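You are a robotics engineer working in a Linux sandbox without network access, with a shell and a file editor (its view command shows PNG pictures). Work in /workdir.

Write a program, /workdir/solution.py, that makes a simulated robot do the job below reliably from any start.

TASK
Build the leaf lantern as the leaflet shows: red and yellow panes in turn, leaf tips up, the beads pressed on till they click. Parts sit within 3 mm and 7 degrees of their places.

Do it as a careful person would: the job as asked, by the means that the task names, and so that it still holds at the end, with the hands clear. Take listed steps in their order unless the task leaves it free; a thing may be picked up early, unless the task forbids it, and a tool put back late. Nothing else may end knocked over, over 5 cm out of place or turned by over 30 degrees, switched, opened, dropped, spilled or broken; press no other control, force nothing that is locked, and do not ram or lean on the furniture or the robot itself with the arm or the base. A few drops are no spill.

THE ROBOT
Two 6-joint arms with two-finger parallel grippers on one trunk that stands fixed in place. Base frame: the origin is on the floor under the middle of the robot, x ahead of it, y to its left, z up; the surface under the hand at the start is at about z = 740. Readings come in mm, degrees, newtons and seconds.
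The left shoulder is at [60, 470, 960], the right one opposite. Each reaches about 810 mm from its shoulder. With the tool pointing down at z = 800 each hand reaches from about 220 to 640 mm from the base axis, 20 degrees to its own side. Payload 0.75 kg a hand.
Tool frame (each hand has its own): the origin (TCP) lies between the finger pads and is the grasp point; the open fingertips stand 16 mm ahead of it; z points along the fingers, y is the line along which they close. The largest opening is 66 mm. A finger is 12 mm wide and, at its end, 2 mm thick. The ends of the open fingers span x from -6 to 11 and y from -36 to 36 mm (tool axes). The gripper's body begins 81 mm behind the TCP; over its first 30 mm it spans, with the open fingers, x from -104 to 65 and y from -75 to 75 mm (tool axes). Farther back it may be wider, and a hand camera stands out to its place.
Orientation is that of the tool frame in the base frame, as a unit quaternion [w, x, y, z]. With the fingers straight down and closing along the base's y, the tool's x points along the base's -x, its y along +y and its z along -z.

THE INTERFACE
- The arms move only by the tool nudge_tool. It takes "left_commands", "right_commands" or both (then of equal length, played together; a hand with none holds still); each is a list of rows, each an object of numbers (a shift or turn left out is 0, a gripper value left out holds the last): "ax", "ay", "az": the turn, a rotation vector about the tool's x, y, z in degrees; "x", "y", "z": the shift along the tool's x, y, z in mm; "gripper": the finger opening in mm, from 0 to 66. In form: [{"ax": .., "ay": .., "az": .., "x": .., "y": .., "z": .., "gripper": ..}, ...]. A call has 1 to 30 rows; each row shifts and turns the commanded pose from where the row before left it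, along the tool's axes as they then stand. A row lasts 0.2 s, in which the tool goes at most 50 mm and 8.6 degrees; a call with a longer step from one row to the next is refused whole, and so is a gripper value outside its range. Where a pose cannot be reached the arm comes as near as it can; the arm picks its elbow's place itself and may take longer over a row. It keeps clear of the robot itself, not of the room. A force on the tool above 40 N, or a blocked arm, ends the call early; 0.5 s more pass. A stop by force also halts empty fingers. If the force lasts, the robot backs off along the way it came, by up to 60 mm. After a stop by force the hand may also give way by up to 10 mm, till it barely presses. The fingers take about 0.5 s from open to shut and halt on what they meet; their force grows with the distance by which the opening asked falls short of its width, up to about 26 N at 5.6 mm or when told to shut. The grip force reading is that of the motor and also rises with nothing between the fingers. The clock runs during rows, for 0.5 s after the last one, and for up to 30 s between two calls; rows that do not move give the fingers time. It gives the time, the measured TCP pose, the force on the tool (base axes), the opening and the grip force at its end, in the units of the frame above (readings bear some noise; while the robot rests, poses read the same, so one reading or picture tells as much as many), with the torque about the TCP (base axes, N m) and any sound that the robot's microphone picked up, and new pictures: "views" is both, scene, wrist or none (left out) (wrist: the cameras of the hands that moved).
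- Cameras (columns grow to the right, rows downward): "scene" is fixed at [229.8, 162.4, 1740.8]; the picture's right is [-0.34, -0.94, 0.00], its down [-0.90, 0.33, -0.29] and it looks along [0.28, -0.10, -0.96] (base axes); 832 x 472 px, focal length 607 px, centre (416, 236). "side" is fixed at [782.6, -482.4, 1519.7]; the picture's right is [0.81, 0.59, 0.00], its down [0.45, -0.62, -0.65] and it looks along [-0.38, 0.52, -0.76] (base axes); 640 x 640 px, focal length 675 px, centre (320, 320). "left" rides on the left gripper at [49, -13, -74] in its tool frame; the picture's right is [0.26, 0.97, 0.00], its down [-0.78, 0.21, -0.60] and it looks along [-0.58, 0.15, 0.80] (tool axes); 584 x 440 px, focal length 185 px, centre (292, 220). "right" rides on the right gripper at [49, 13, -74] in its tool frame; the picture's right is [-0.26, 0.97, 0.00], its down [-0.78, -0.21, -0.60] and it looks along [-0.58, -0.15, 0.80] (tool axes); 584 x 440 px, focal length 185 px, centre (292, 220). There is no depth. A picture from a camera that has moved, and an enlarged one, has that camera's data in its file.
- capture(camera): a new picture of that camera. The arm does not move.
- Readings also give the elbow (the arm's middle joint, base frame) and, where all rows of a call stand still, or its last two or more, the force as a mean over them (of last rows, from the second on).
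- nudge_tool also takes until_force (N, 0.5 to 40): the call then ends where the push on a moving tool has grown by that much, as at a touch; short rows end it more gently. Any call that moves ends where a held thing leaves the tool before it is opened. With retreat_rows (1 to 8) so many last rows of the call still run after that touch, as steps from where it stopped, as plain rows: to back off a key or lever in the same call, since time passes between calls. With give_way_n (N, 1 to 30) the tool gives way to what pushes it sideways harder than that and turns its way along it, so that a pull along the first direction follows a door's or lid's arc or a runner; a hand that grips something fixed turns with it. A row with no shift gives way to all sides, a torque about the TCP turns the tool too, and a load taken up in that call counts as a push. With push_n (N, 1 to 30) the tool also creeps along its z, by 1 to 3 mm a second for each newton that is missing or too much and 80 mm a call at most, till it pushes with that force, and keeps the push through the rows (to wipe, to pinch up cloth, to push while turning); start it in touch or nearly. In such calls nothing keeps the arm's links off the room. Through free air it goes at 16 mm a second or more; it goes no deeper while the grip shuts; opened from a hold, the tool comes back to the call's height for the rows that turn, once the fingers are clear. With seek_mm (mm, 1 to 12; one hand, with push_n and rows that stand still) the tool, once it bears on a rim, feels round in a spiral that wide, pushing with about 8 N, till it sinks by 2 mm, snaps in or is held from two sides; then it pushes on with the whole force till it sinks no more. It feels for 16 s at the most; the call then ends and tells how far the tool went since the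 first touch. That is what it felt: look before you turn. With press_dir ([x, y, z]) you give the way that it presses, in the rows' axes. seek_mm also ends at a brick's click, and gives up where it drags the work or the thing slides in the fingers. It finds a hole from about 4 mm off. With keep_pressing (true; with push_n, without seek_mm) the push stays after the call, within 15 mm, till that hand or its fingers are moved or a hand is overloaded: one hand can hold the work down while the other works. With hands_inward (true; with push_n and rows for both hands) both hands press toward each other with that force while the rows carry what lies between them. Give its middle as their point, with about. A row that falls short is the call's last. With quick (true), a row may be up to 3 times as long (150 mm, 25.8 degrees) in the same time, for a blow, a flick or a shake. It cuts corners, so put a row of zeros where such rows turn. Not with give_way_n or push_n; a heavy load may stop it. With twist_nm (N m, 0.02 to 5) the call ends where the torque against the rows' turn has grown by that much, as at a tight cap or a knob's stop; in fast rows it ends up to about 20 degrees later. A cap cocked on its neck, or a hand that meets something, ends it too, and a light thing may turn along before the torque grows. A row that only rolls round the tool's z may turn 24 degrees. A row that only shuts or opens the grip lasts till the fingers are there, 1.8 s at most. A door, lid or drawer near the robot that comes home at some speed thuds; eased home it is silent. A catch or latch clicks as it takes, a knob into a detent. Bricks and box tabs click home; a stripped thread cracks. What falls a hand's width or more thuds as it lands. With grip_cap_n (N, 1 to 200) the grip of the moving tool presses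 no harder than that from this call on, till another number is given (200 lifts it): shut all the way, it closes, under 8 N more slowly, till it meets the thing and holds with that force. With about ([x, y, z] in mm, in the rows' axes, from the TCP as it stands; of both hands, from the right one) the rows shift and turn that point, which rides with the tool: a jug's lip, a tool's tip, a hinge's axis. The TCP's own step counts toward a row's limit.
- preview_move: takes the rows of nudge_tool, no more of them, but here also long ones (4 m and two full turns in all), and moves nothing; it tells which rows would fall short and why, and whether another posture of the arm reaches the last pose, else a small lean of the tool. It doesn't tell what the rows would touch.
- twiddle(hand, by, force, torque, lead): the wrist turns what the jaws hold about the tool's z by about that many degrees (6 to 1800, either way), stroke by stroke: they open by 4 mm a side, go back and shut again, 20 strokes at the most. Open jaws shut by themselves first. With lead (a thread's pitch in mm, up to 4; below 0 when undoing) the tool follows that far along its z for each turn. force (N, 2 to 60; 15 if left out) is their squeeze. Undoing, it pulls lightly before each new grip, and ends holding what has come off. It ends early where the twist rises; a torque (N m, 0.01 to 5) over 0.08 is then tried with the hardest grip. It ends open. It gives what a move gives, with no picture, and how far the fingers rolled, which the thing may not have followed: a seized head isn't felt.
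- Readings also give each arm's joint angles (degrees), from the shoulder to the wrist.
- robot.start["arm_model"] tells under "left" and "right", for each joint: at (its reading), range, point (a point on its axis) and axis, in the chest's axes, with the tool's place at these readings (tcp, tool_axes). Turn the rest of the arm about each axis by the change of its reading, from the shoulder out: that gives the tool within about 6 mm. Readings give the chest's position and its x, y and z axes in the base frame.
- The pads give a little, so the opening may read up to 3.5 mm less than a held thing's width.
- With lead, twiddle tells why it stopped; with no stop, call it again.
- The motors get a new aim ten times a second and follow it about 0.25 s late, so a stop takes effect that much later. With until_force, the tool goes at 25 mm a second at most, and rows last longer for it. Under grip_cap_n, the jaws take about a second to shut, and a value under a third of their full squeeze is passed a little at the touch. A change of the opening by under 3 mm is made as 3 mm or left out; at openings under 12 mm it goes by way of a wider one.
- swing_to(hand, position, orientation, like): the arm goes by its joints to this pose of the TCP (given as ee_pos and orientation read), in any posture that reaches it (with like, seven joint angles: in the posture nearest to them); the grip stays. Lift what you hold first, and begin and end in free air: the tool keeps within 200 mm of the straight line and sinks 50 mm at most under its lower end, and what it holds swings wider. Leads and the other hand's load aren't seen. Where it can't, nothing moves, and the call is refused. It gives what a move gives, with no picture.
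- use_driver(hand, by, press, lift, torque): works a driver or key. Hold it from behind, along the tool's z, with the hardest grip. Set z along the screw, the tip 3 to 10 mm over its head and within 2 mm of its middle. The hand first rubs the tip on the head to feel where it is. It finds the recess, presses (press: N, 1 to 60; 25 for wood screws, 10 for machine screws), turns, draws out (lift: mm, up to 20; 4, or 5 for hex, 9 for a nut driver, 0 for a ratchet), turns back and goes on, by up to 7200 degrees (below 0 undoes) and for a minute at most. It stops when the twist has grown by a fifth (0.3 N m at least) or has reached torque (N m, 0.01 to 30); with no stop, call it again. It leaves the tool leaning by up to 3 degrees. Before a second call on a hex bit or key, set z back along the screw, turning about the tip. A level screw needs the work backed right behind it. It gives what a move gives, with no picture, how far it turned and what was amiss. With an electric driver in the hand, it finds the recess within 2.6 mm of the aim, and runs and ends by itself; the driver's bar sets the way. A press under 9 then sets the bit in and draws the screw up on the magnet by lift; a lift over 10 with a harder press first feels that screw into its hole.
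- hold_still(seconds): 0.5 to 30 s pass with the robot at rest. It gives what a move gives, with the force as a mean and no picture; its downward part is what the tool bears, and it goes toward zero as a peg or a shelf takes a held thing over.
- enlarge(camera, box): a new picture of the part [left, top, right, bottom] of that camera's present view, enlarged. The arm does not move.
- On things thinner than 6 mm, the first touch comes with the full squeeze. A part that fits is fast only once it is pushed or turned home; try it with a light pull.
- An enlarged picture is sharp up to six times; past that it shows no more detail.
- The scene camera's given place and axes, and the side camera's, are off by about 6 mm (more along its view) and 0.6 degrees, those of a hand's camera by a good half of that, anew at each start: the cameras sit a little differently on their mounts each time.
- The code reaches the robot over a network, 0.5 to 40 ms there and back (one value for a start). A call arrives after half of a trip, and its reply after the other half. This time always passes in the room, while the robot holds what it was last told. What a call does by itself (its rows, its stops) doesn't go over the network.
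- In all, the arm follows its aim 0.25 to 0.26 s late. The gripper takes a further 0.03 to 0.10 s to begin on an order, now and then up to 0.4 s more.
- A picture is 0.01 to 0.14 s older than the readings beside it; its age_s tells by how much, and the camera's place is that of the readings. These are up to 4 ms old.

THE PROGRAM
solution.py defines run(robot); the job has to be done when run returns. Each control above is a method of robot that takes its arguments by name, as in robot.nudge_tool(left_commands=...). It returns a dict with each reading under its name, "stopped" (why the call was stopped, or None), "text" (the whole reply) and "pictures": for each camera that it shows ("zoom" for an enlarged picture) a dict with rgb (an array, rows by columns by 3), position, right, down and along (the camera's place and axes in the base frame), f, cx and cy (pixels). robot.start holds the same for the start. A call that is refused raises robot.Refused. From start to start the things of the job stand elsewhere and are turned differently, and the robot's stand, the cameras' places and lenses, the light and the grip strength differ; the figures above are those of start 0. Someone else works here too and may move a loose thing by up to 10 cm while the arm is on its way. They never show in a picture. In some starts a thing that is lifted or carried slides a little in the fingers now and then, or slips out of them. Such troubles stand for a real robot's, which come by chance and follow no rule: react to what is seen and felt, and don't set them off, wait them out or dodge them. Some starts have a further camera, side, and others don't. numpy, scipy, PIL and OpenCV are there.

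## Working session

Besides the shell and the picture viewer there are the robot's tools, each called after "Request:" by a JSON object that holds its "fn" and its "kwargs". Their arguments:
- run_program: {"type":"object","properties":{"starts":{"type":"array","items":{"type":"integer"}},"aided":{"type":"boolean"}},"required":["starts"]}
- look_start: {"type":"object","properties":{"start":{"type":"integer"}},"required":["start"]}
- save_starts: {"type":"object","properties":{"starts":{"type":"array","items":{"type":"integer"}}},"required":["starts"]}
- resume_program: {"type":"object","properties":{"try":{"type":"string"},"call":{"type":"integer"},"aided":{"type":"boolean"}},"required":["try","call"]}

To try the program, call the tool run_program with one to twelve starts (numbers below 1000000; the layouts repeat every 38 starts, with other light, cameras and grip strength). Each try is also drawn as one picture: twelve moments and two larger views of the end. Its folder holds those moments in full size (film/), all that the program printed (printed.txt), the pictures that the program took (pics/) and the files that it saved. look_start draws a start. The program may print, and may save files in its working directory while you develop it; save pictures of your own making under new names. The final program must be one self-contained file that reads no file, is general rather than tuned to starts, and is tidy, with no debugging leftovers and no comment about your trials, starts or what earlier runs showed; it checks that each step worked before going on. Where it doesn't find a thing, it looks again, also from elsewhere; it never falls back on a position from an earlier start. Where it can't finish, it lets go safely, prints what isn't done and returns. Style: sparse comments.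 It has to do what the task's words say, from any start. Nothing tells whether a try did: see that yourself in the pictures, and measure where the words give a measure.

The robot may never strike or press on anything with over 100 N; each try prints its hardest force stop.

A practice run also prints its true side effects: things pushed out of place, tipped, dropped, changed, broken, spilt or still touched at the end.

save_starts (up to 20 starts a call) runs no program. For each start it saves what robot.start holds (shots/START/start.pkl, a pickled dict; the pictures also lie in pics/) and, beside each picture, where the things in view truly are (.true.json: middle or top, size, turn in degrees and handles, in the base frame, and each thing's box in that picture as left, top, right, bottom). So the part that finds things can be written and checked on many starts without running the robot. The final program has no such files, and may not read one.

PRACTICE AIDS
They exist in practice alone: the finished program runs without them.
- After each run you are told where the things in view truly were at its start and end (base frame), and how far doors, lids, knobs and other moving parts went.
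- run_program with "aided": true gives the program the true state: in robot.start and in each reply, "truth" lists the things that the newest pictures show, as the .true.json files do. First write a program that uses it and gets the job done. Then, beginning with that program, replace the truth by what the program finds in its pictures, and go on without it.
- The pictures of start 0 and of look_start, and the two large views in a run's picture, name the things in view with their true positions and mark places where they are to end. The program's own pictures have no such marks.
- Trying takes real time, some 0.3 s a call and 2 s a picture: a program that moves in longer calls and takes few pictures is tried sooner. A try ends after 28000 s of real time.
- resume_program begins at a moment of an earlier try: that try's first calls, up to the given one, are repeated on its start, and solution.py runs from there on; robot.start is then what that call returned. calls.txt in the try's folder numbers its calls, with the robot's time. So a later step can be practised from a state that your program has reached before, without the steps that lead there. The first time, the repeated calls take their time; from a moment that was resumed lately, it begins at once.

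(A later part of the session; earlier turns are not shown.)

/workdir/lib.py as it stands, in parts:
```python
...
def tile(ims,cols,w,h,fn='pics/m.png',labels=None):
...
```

View /workdir/pics/ends.png

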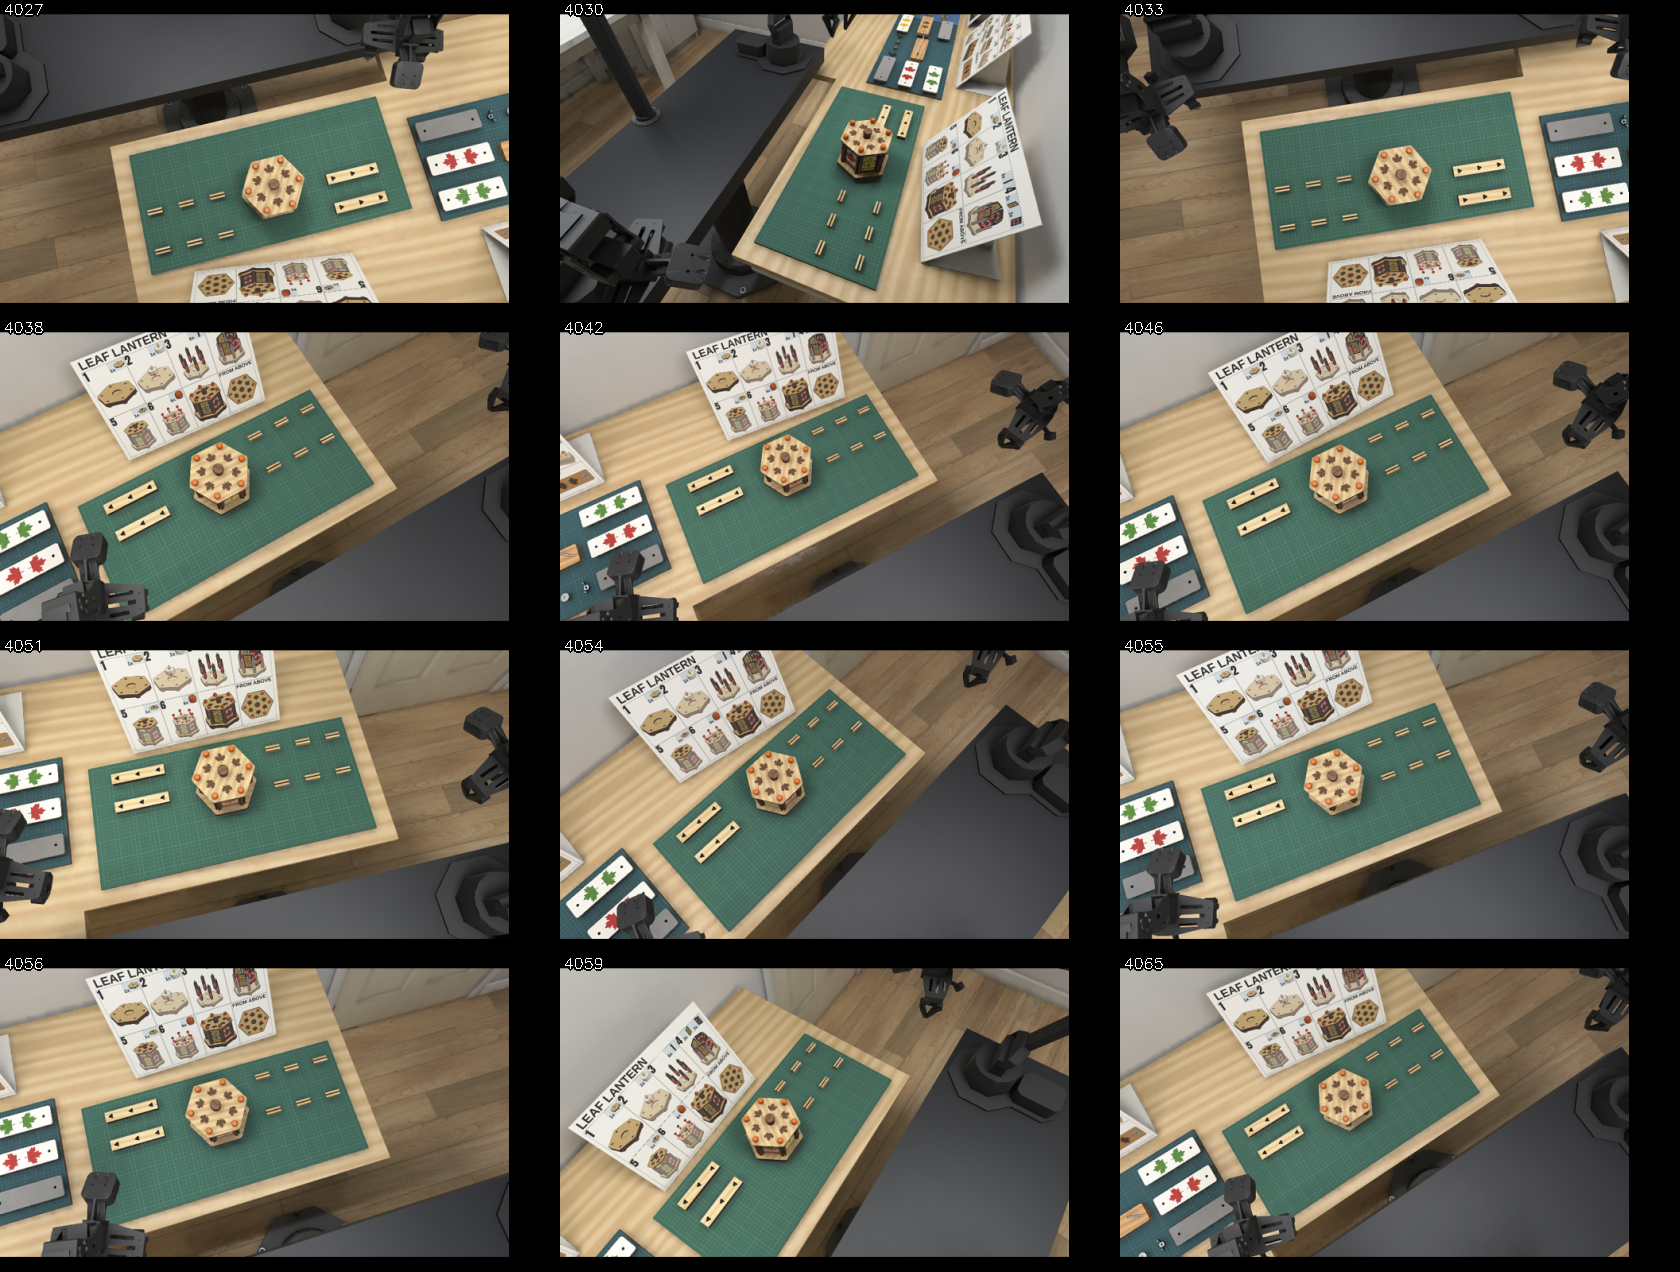

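```bash
cd /workdir && cat runs/046_start4027/pics/097_left.json | head -c 600; echo; python3 - <<'E'
from lib import *
import glob
def pics(d):
    fs=sorted(glob.glob(d+'/pics/*.png'),key=lambda f:int(os.path.basename(f).split('_')[0]))
    calls=[l.split() for l in open(d+'/calls.txt') if l.split()[-1] in('capture','enlarge')]
    fs=[f for f in fs if not os.path.basename(f).startswith('000')]
    print(d,len(fs),len(calls))
    return {int(c[0]):f for c,f in zip(calls,fs)}
ims=[];lab=[]
for s,lo,hi in ((4027,80,112),(4030,88,104),(4054,938,972)):
    p=pics('runs/046_start%d'%s); ks=[k for k in p if lo<=k<=hi]
    ks=[k for k in ks if 'zoom' in p[k] or k+1 not in p][-8:]
    print(ks)
    for k in ks: ims.append(np.array(Image.open(p[k]).convert('RGB'))); lab.append('%d call %d'%(s,k))
    while len(ims)%4: ims.append(ims[0]*0); lab.append('')
tile(ims,4,400,300,'pics/m.png',lab)
E
```

```text
{"position": [502.8, 408.7, 921.7], "right": [-0.3079, 0.945, -0.1099], "down": [0.6048, 0.2835, 0.7442], "along": [0.7345, 0.1627, -0.6588], "f": 185.3, "cx": 292.0, "cy": 220.0, "age_s": 0.047}
runs/046_start4027 469 469
[80, 83, 90, 95, 97, 100, 104, 108]
runs/046_start4030 460 460
[91, 98, 102]
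runs/046_start4054 381 381
[940, 943, 946, 955, 959, 966, 971]
```

View /workdir/pics/m.png

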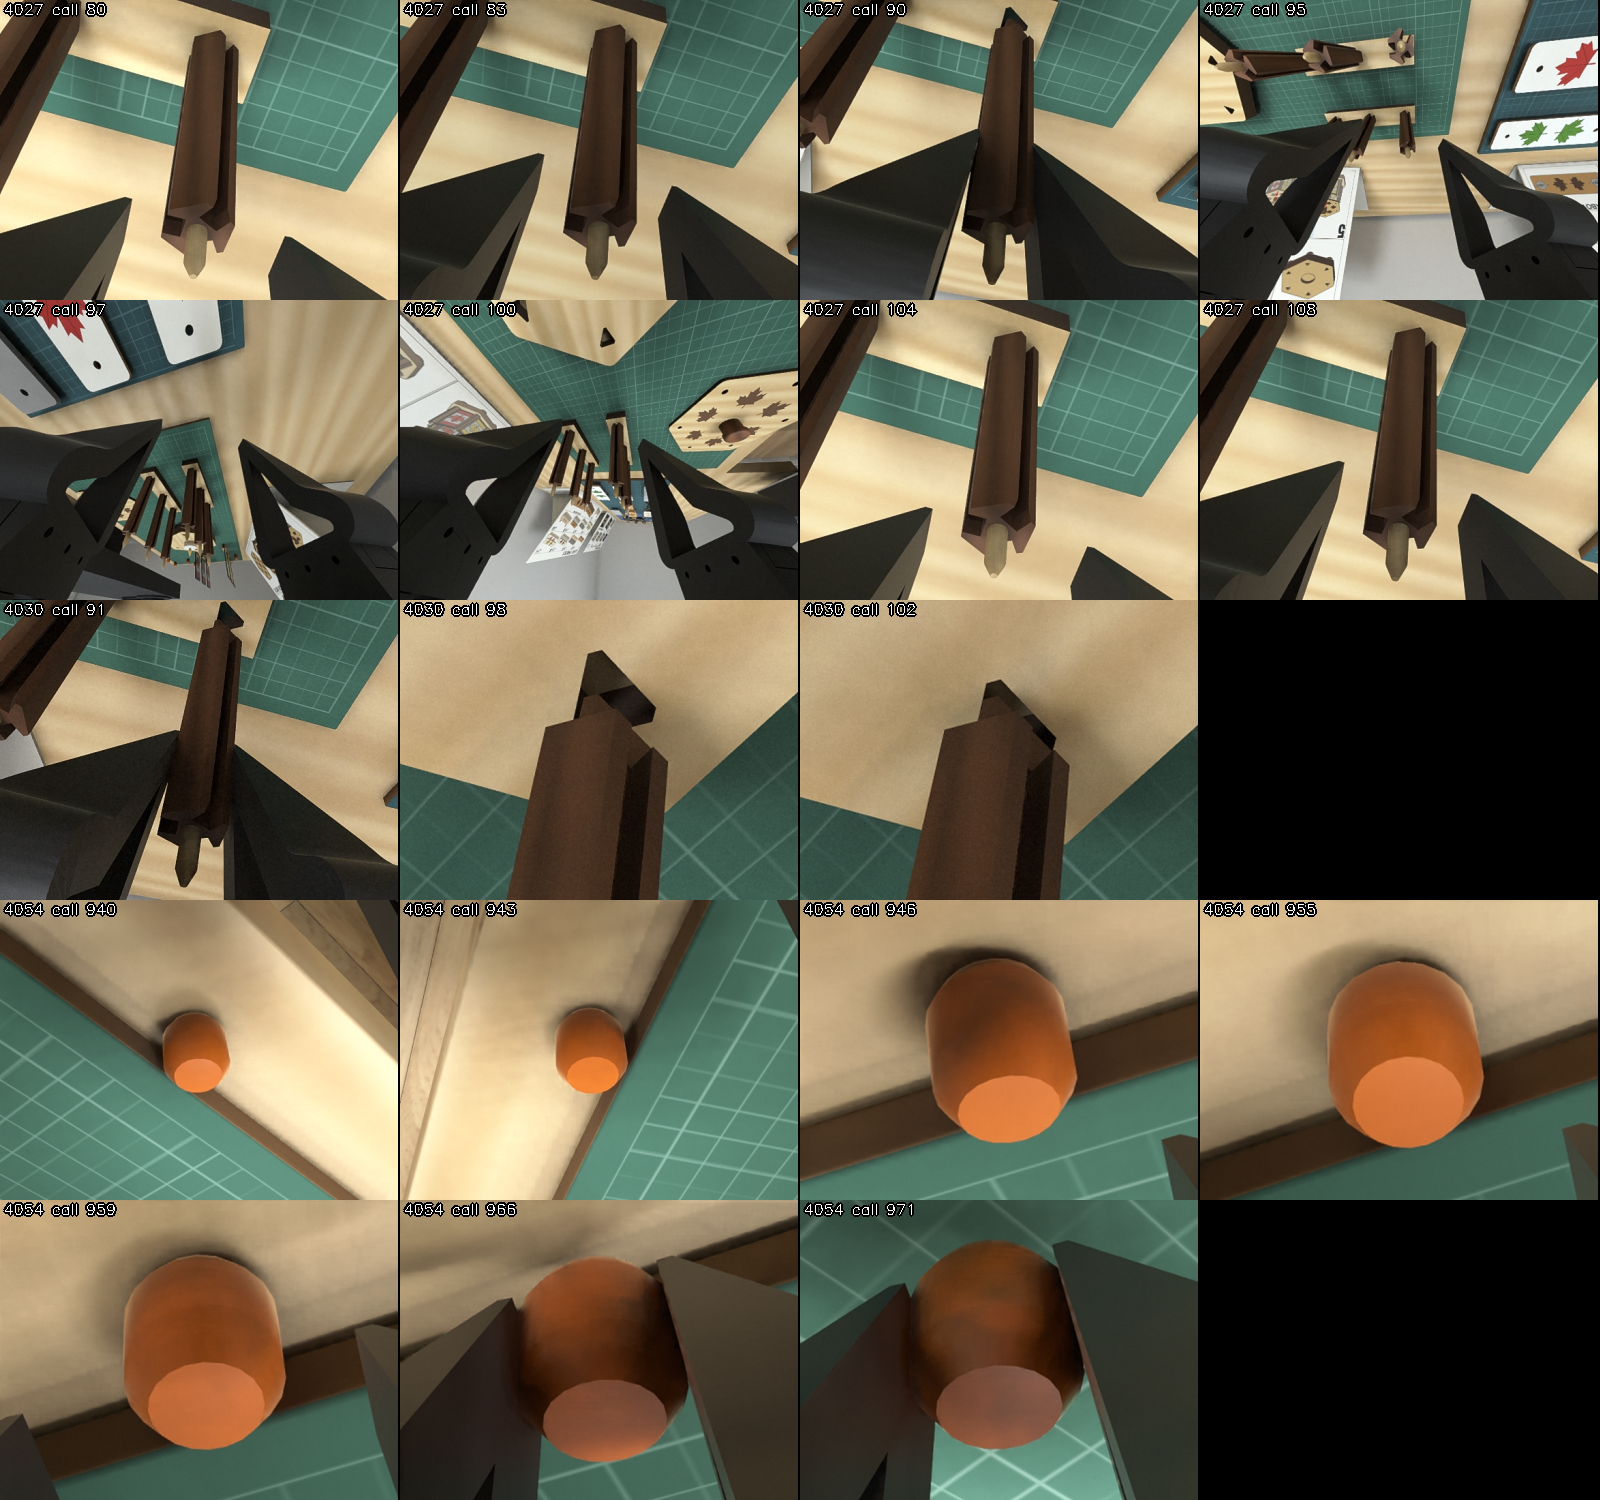

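```bash
cd /workdir && cat > solution.py <<'E'
def run(robot):
    print(robot.start["stopped"])
    print(robot.start["text"][:1500])
E
```

```text
(no output)
```

Request:
{"fn": "resume_program", "kwargs": {"try": "046_start4030", "call": 93}}

```text
start 4030: the program ran to its end; ended at 139 s after 0 calls; force stops 0; side effects: lantern post3 is still touched; picture: runs/047_start4030/film.png
truly, at the start (base frame, mm): lantern base middle [482.0, 140.0, 763.0], turned -90.0 degrees; electric tea light middle [350.0, 74.0, 768.0], turned -34.0 degrees; grooved post middle [492.0, 420.0, 809.0], turned -90.0 degrees; grooved post middle [492.0, 365.0, 809.0], turned -90.0 degrees; grooved post middle [492.0, 310.0, 809.0], turned -90.0 degrees; grooved post middle [572.0, 420.0, 809.0], turned -90.0 degrees; grooved post middle [572.0, 365.0, 809.0], turned -90.0 degrees; grooved post middle [572.0, 310.0, 809.0], turned -90.0 degrees; red leaf pane middle [463.0, -5.0, 793.0], turned -90.0 degrees; yellow leaf pane middle [568.0, -5.0, 793.0], turned -90.0 degrees; red leaf pane middle [463.0, -90.0, 793.0], turned -90.0 degrees; yellow leaf pane middle [568.0, -90.0, 793.0], turned -90.0 degrees; red leaf pane middle [463.0, -175.0, 793.0], turned -90.0 degrees; yellow leaf pane middle [568.0, -175.0, 793.0], turned -90.0 degrees; lantern roof middle [377.0, 360.0, 764.0], turned -90.0 degrees; wooden bead middle [495.0, -73.0, 757.0], turned -22.0 degrees
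truly, at the end (base frame, mm): lantern base middle [482.0, 140.0, 763.0], turned -90.0 degrees; electric tea light middle [482.0, 140.0, 791.0], turned -19.0 degrees; grooved post middle [492.0, 420.0, 809.0], turned -90.0 degrees; grooved post middle [492.0, 365.0, 809.0], turned -90.0 degrees; grooved post middle [492.0, 310.0, 809.0], turned -90.0 degrees; grooved post middle [536.0, 106.0, 869.0], turned -150.0 degrees; grooved post middle [572.0, 365.0, 809.0], turned -90.0 degrees; grooved post middle [572.0, 310.0, 809.0], turned -90.0 degrees; red leaf pane middle [463.0, -5.0, 793.0], turned -90.0 degrees; yellow leaf pane middle [568.0, -5.0, 793.0], turned -90.0 degrees; red leaf pane middle [463.0, -90.0, 793.0], turned -90.0 degrees; yellow leaf pane middle [568.0, -90.0, 793.0], turned -90.0 degrees; red leaf pane middle [463.0, -175.0, 793.0], turned -90.0 degrees; yellow leaf pane middle [568.0, -175.0, 793.0], turned -90.0 degrees; lantern roof middle [377.0, 360.0, 764.0], turned -90.0 degrees; wooden bead middle [495.0, -73.0, 757.0], turned -22.0 degrees
None
t: 139.4
left_ee_pos: [535.1, 104.5, 899.7]
left_orientation: [0.123, 0.516, 0.847, -0.035]
left_contact_force: [-0.3, 0.7, 0.0]
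left_torque: [0.0, -0.03, 0.03]
left_gripper_width: 15.0
left_finger_force: 22.6
left_joint angles: [36.7, 44.3, 0.0, 53.3, 2.9, 67.9, -26.8]
left_elbow: [262.1, 318.9, 1133.1]
right_ee_pos: [291.1, -451.9, 1015.5]
right_orientation: [-0.007, -0.192, 0.981, -0.018]
right_contact_force: [0.2, 0.5, -0.7]
right_torque: [0.0, -0.01, 0.03]
right_gripper_width: 66.0
right_finger_force: 0.0
right_joint angles: [6.3, -23.1, 0.0, 121.6, -2.2, 82.2, -15.5]
right_elbow: [-2.1, -477.1, 1259.0]
left joints allow a turn about the tool's z of: [140.0, -200.0]
chest position: [0.0, 0.0, 960.1]
chest axes: [[1.0, 0.0, 0.0], [0.0, 1.0, 0.0], [0.0, 0.0, 1.0]]
```

Request:
{"fn": "resume_program", "kwargs": {"try": "046_start4054", "call": 947}}

```text
start 4054: the program ran to its end; ended at 1106 s after 0 calls; force stops 0; side effects: none; picture: runs/048_start4054/film.png
truly, at the start (base frame, mm): lantern base middle [482.0, 40.0, 763.0], turned -90.0 degrees; electric tea light middle [489.0, 162.0, 768.0], turned 31.0 degrees; grooved post middle [492.0, 320.0, 809.0], turned -90.0 degrees; grooved post middle [492.0, 265.0, 809.0], turned -90.0 degrees; grooved post middle [492.0, 210.0, 809.0], turned -90.0 degrees; grooved post middle [572.0, 320.0, 809.0], turned -90.0 degrees; grooved post middle [572.0, 265.0, 809.0], turned -90.0 degrees; grooved post middle [572.0, 210.0, 809.0], turned -90.0 degrees; red leaf pane middle [463.0, -105.0, 793.0], turned -90.0 degrees; yellow leaf pane middle [568.0, -105.0, 793.0], turned -90.0 degrees; red leaf pane middle [463.0, -190.0, 793.0], turned -90.0 degrees; yellow leaf pane middle [568.0, -190.0, 793.0], turned -90.0 degrees; red leaf pane middle [463.0, -275.0, 793.0], turned -90.0 degrees; yellow leaf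 pane middle [568.0, -275.0, 793.0], turned -90.0 degrees; lantern roof middle [377.0, 260.0, 764.0], turned -90.0 degrees; wooden bead middle [319.0, -285.0, 757.0], turned 109.0 degrees
truly, at the end (base frame, mm): lantern base middle [481.0, 41.0, 763.0], turned -90.0 degrees; electric tea light middle [481.0, 41.0, 791.0], turned -89.0 degrees; grooved post middle [481.0, 103.0, 824.0], turned -149.0 degrees; grooved post middle [427.0, 71.0, 824.0], turned -89.0 degrees; grooved post middle [535.0, 10.0, 824.0], turned -150.0 degrees; grooved post middle [482.0, -21.0, 824.0], turned -90.0 degrees; grooved post middle [428.0, 9.0, 824.0], turned -150.0 degrees; grooved post middle [534.0, 72.0, 824.0], turned -90.0 degrees; red leaf pane middle [508.0, 87.0, 822.0], turned -29.0 degrees; yellow leaf pane middle [454.0, 87.0, 822.0], turned -149.0 degrees; red leaf pane middle [427.0, 40.0, 822.0], turned -90.0 degrees; yellow leaf pane middle [455.0, -6.0, 822.0], turned -29.0 degrees; red leaf pane middle [508.0, -5.0, 822.0], turned -150.0 degrees; yellow leaf pane middle [535.0, 41.0, 822.0], turned -90.0 degrees; lantern roof middle [481.0, 41.0, 883.0], turned 151.0 degrees; wooden bead middle [481.0, 103.0, 882.0], turned 3.0 degrees
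None
t: 1106.5
left_ee_pos: [288.0, 426.4, 1021.0]
left_orientation: [-0.017, 0.136, 0.989, -0.049]
left_contact_force: [1.3, -0.6, 0.0]
left_torque: [-0.05, -0.07, -0.01]
left_gripper_width: 65.9
left_finger_force: 0.0
left_joint angles: [6.0, -22.2, 0.0, 120.0, 5.5, 84.5, -10.3]
left_elbow: [2.2, 476.1, 1260.0]
right_ee_pos: [248.1, -158.8, 801.3]
right_orientation: [0.273, -0.017, 0.962, 0.01]
right_contact_force: [-0.2, -0.3, 0.0]
right_torque: [-0.03, -0.01, -0.05]
right_gripper_width: 28.9
right_finger_force: 0.0
right_joint angles: [74.7, 19.2, 0.0, 128.1, -57.1, 36.3, 121.0]
right_elbow: [100.9, -320.9, 1224.1]
right hand out of reach, approached as far as the arm can: row 1 (row 1: the arm would meet the robot's body; short by 10.0 mm and 1.0 degrees)
right joints allow a turn about the tool's z of: [30.0, -40.0]
chest position: [0.0, 0.0, 960.1]
chest axes: [[1.0, 0.0, 0.0], [0.0, 1.0, 0.0], [0.0, 0.0, 1.0]]
```

```bash
cd /workdir && cp clean_v5.py solution.py && cmp solution.py runs/046_start4027/solution.py && echo restored
```

```text
restored
```

```bash
cd /workdir && cmp solution.py clean_v5.py && echo same && python3 -m py_compile solution.py && wc -l solution.py && grep -nE "open\(|truth|pickle|imwrite|imread|np\.load|np\.save" solution.py | head
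```

```text
same
2500 solution.py
```

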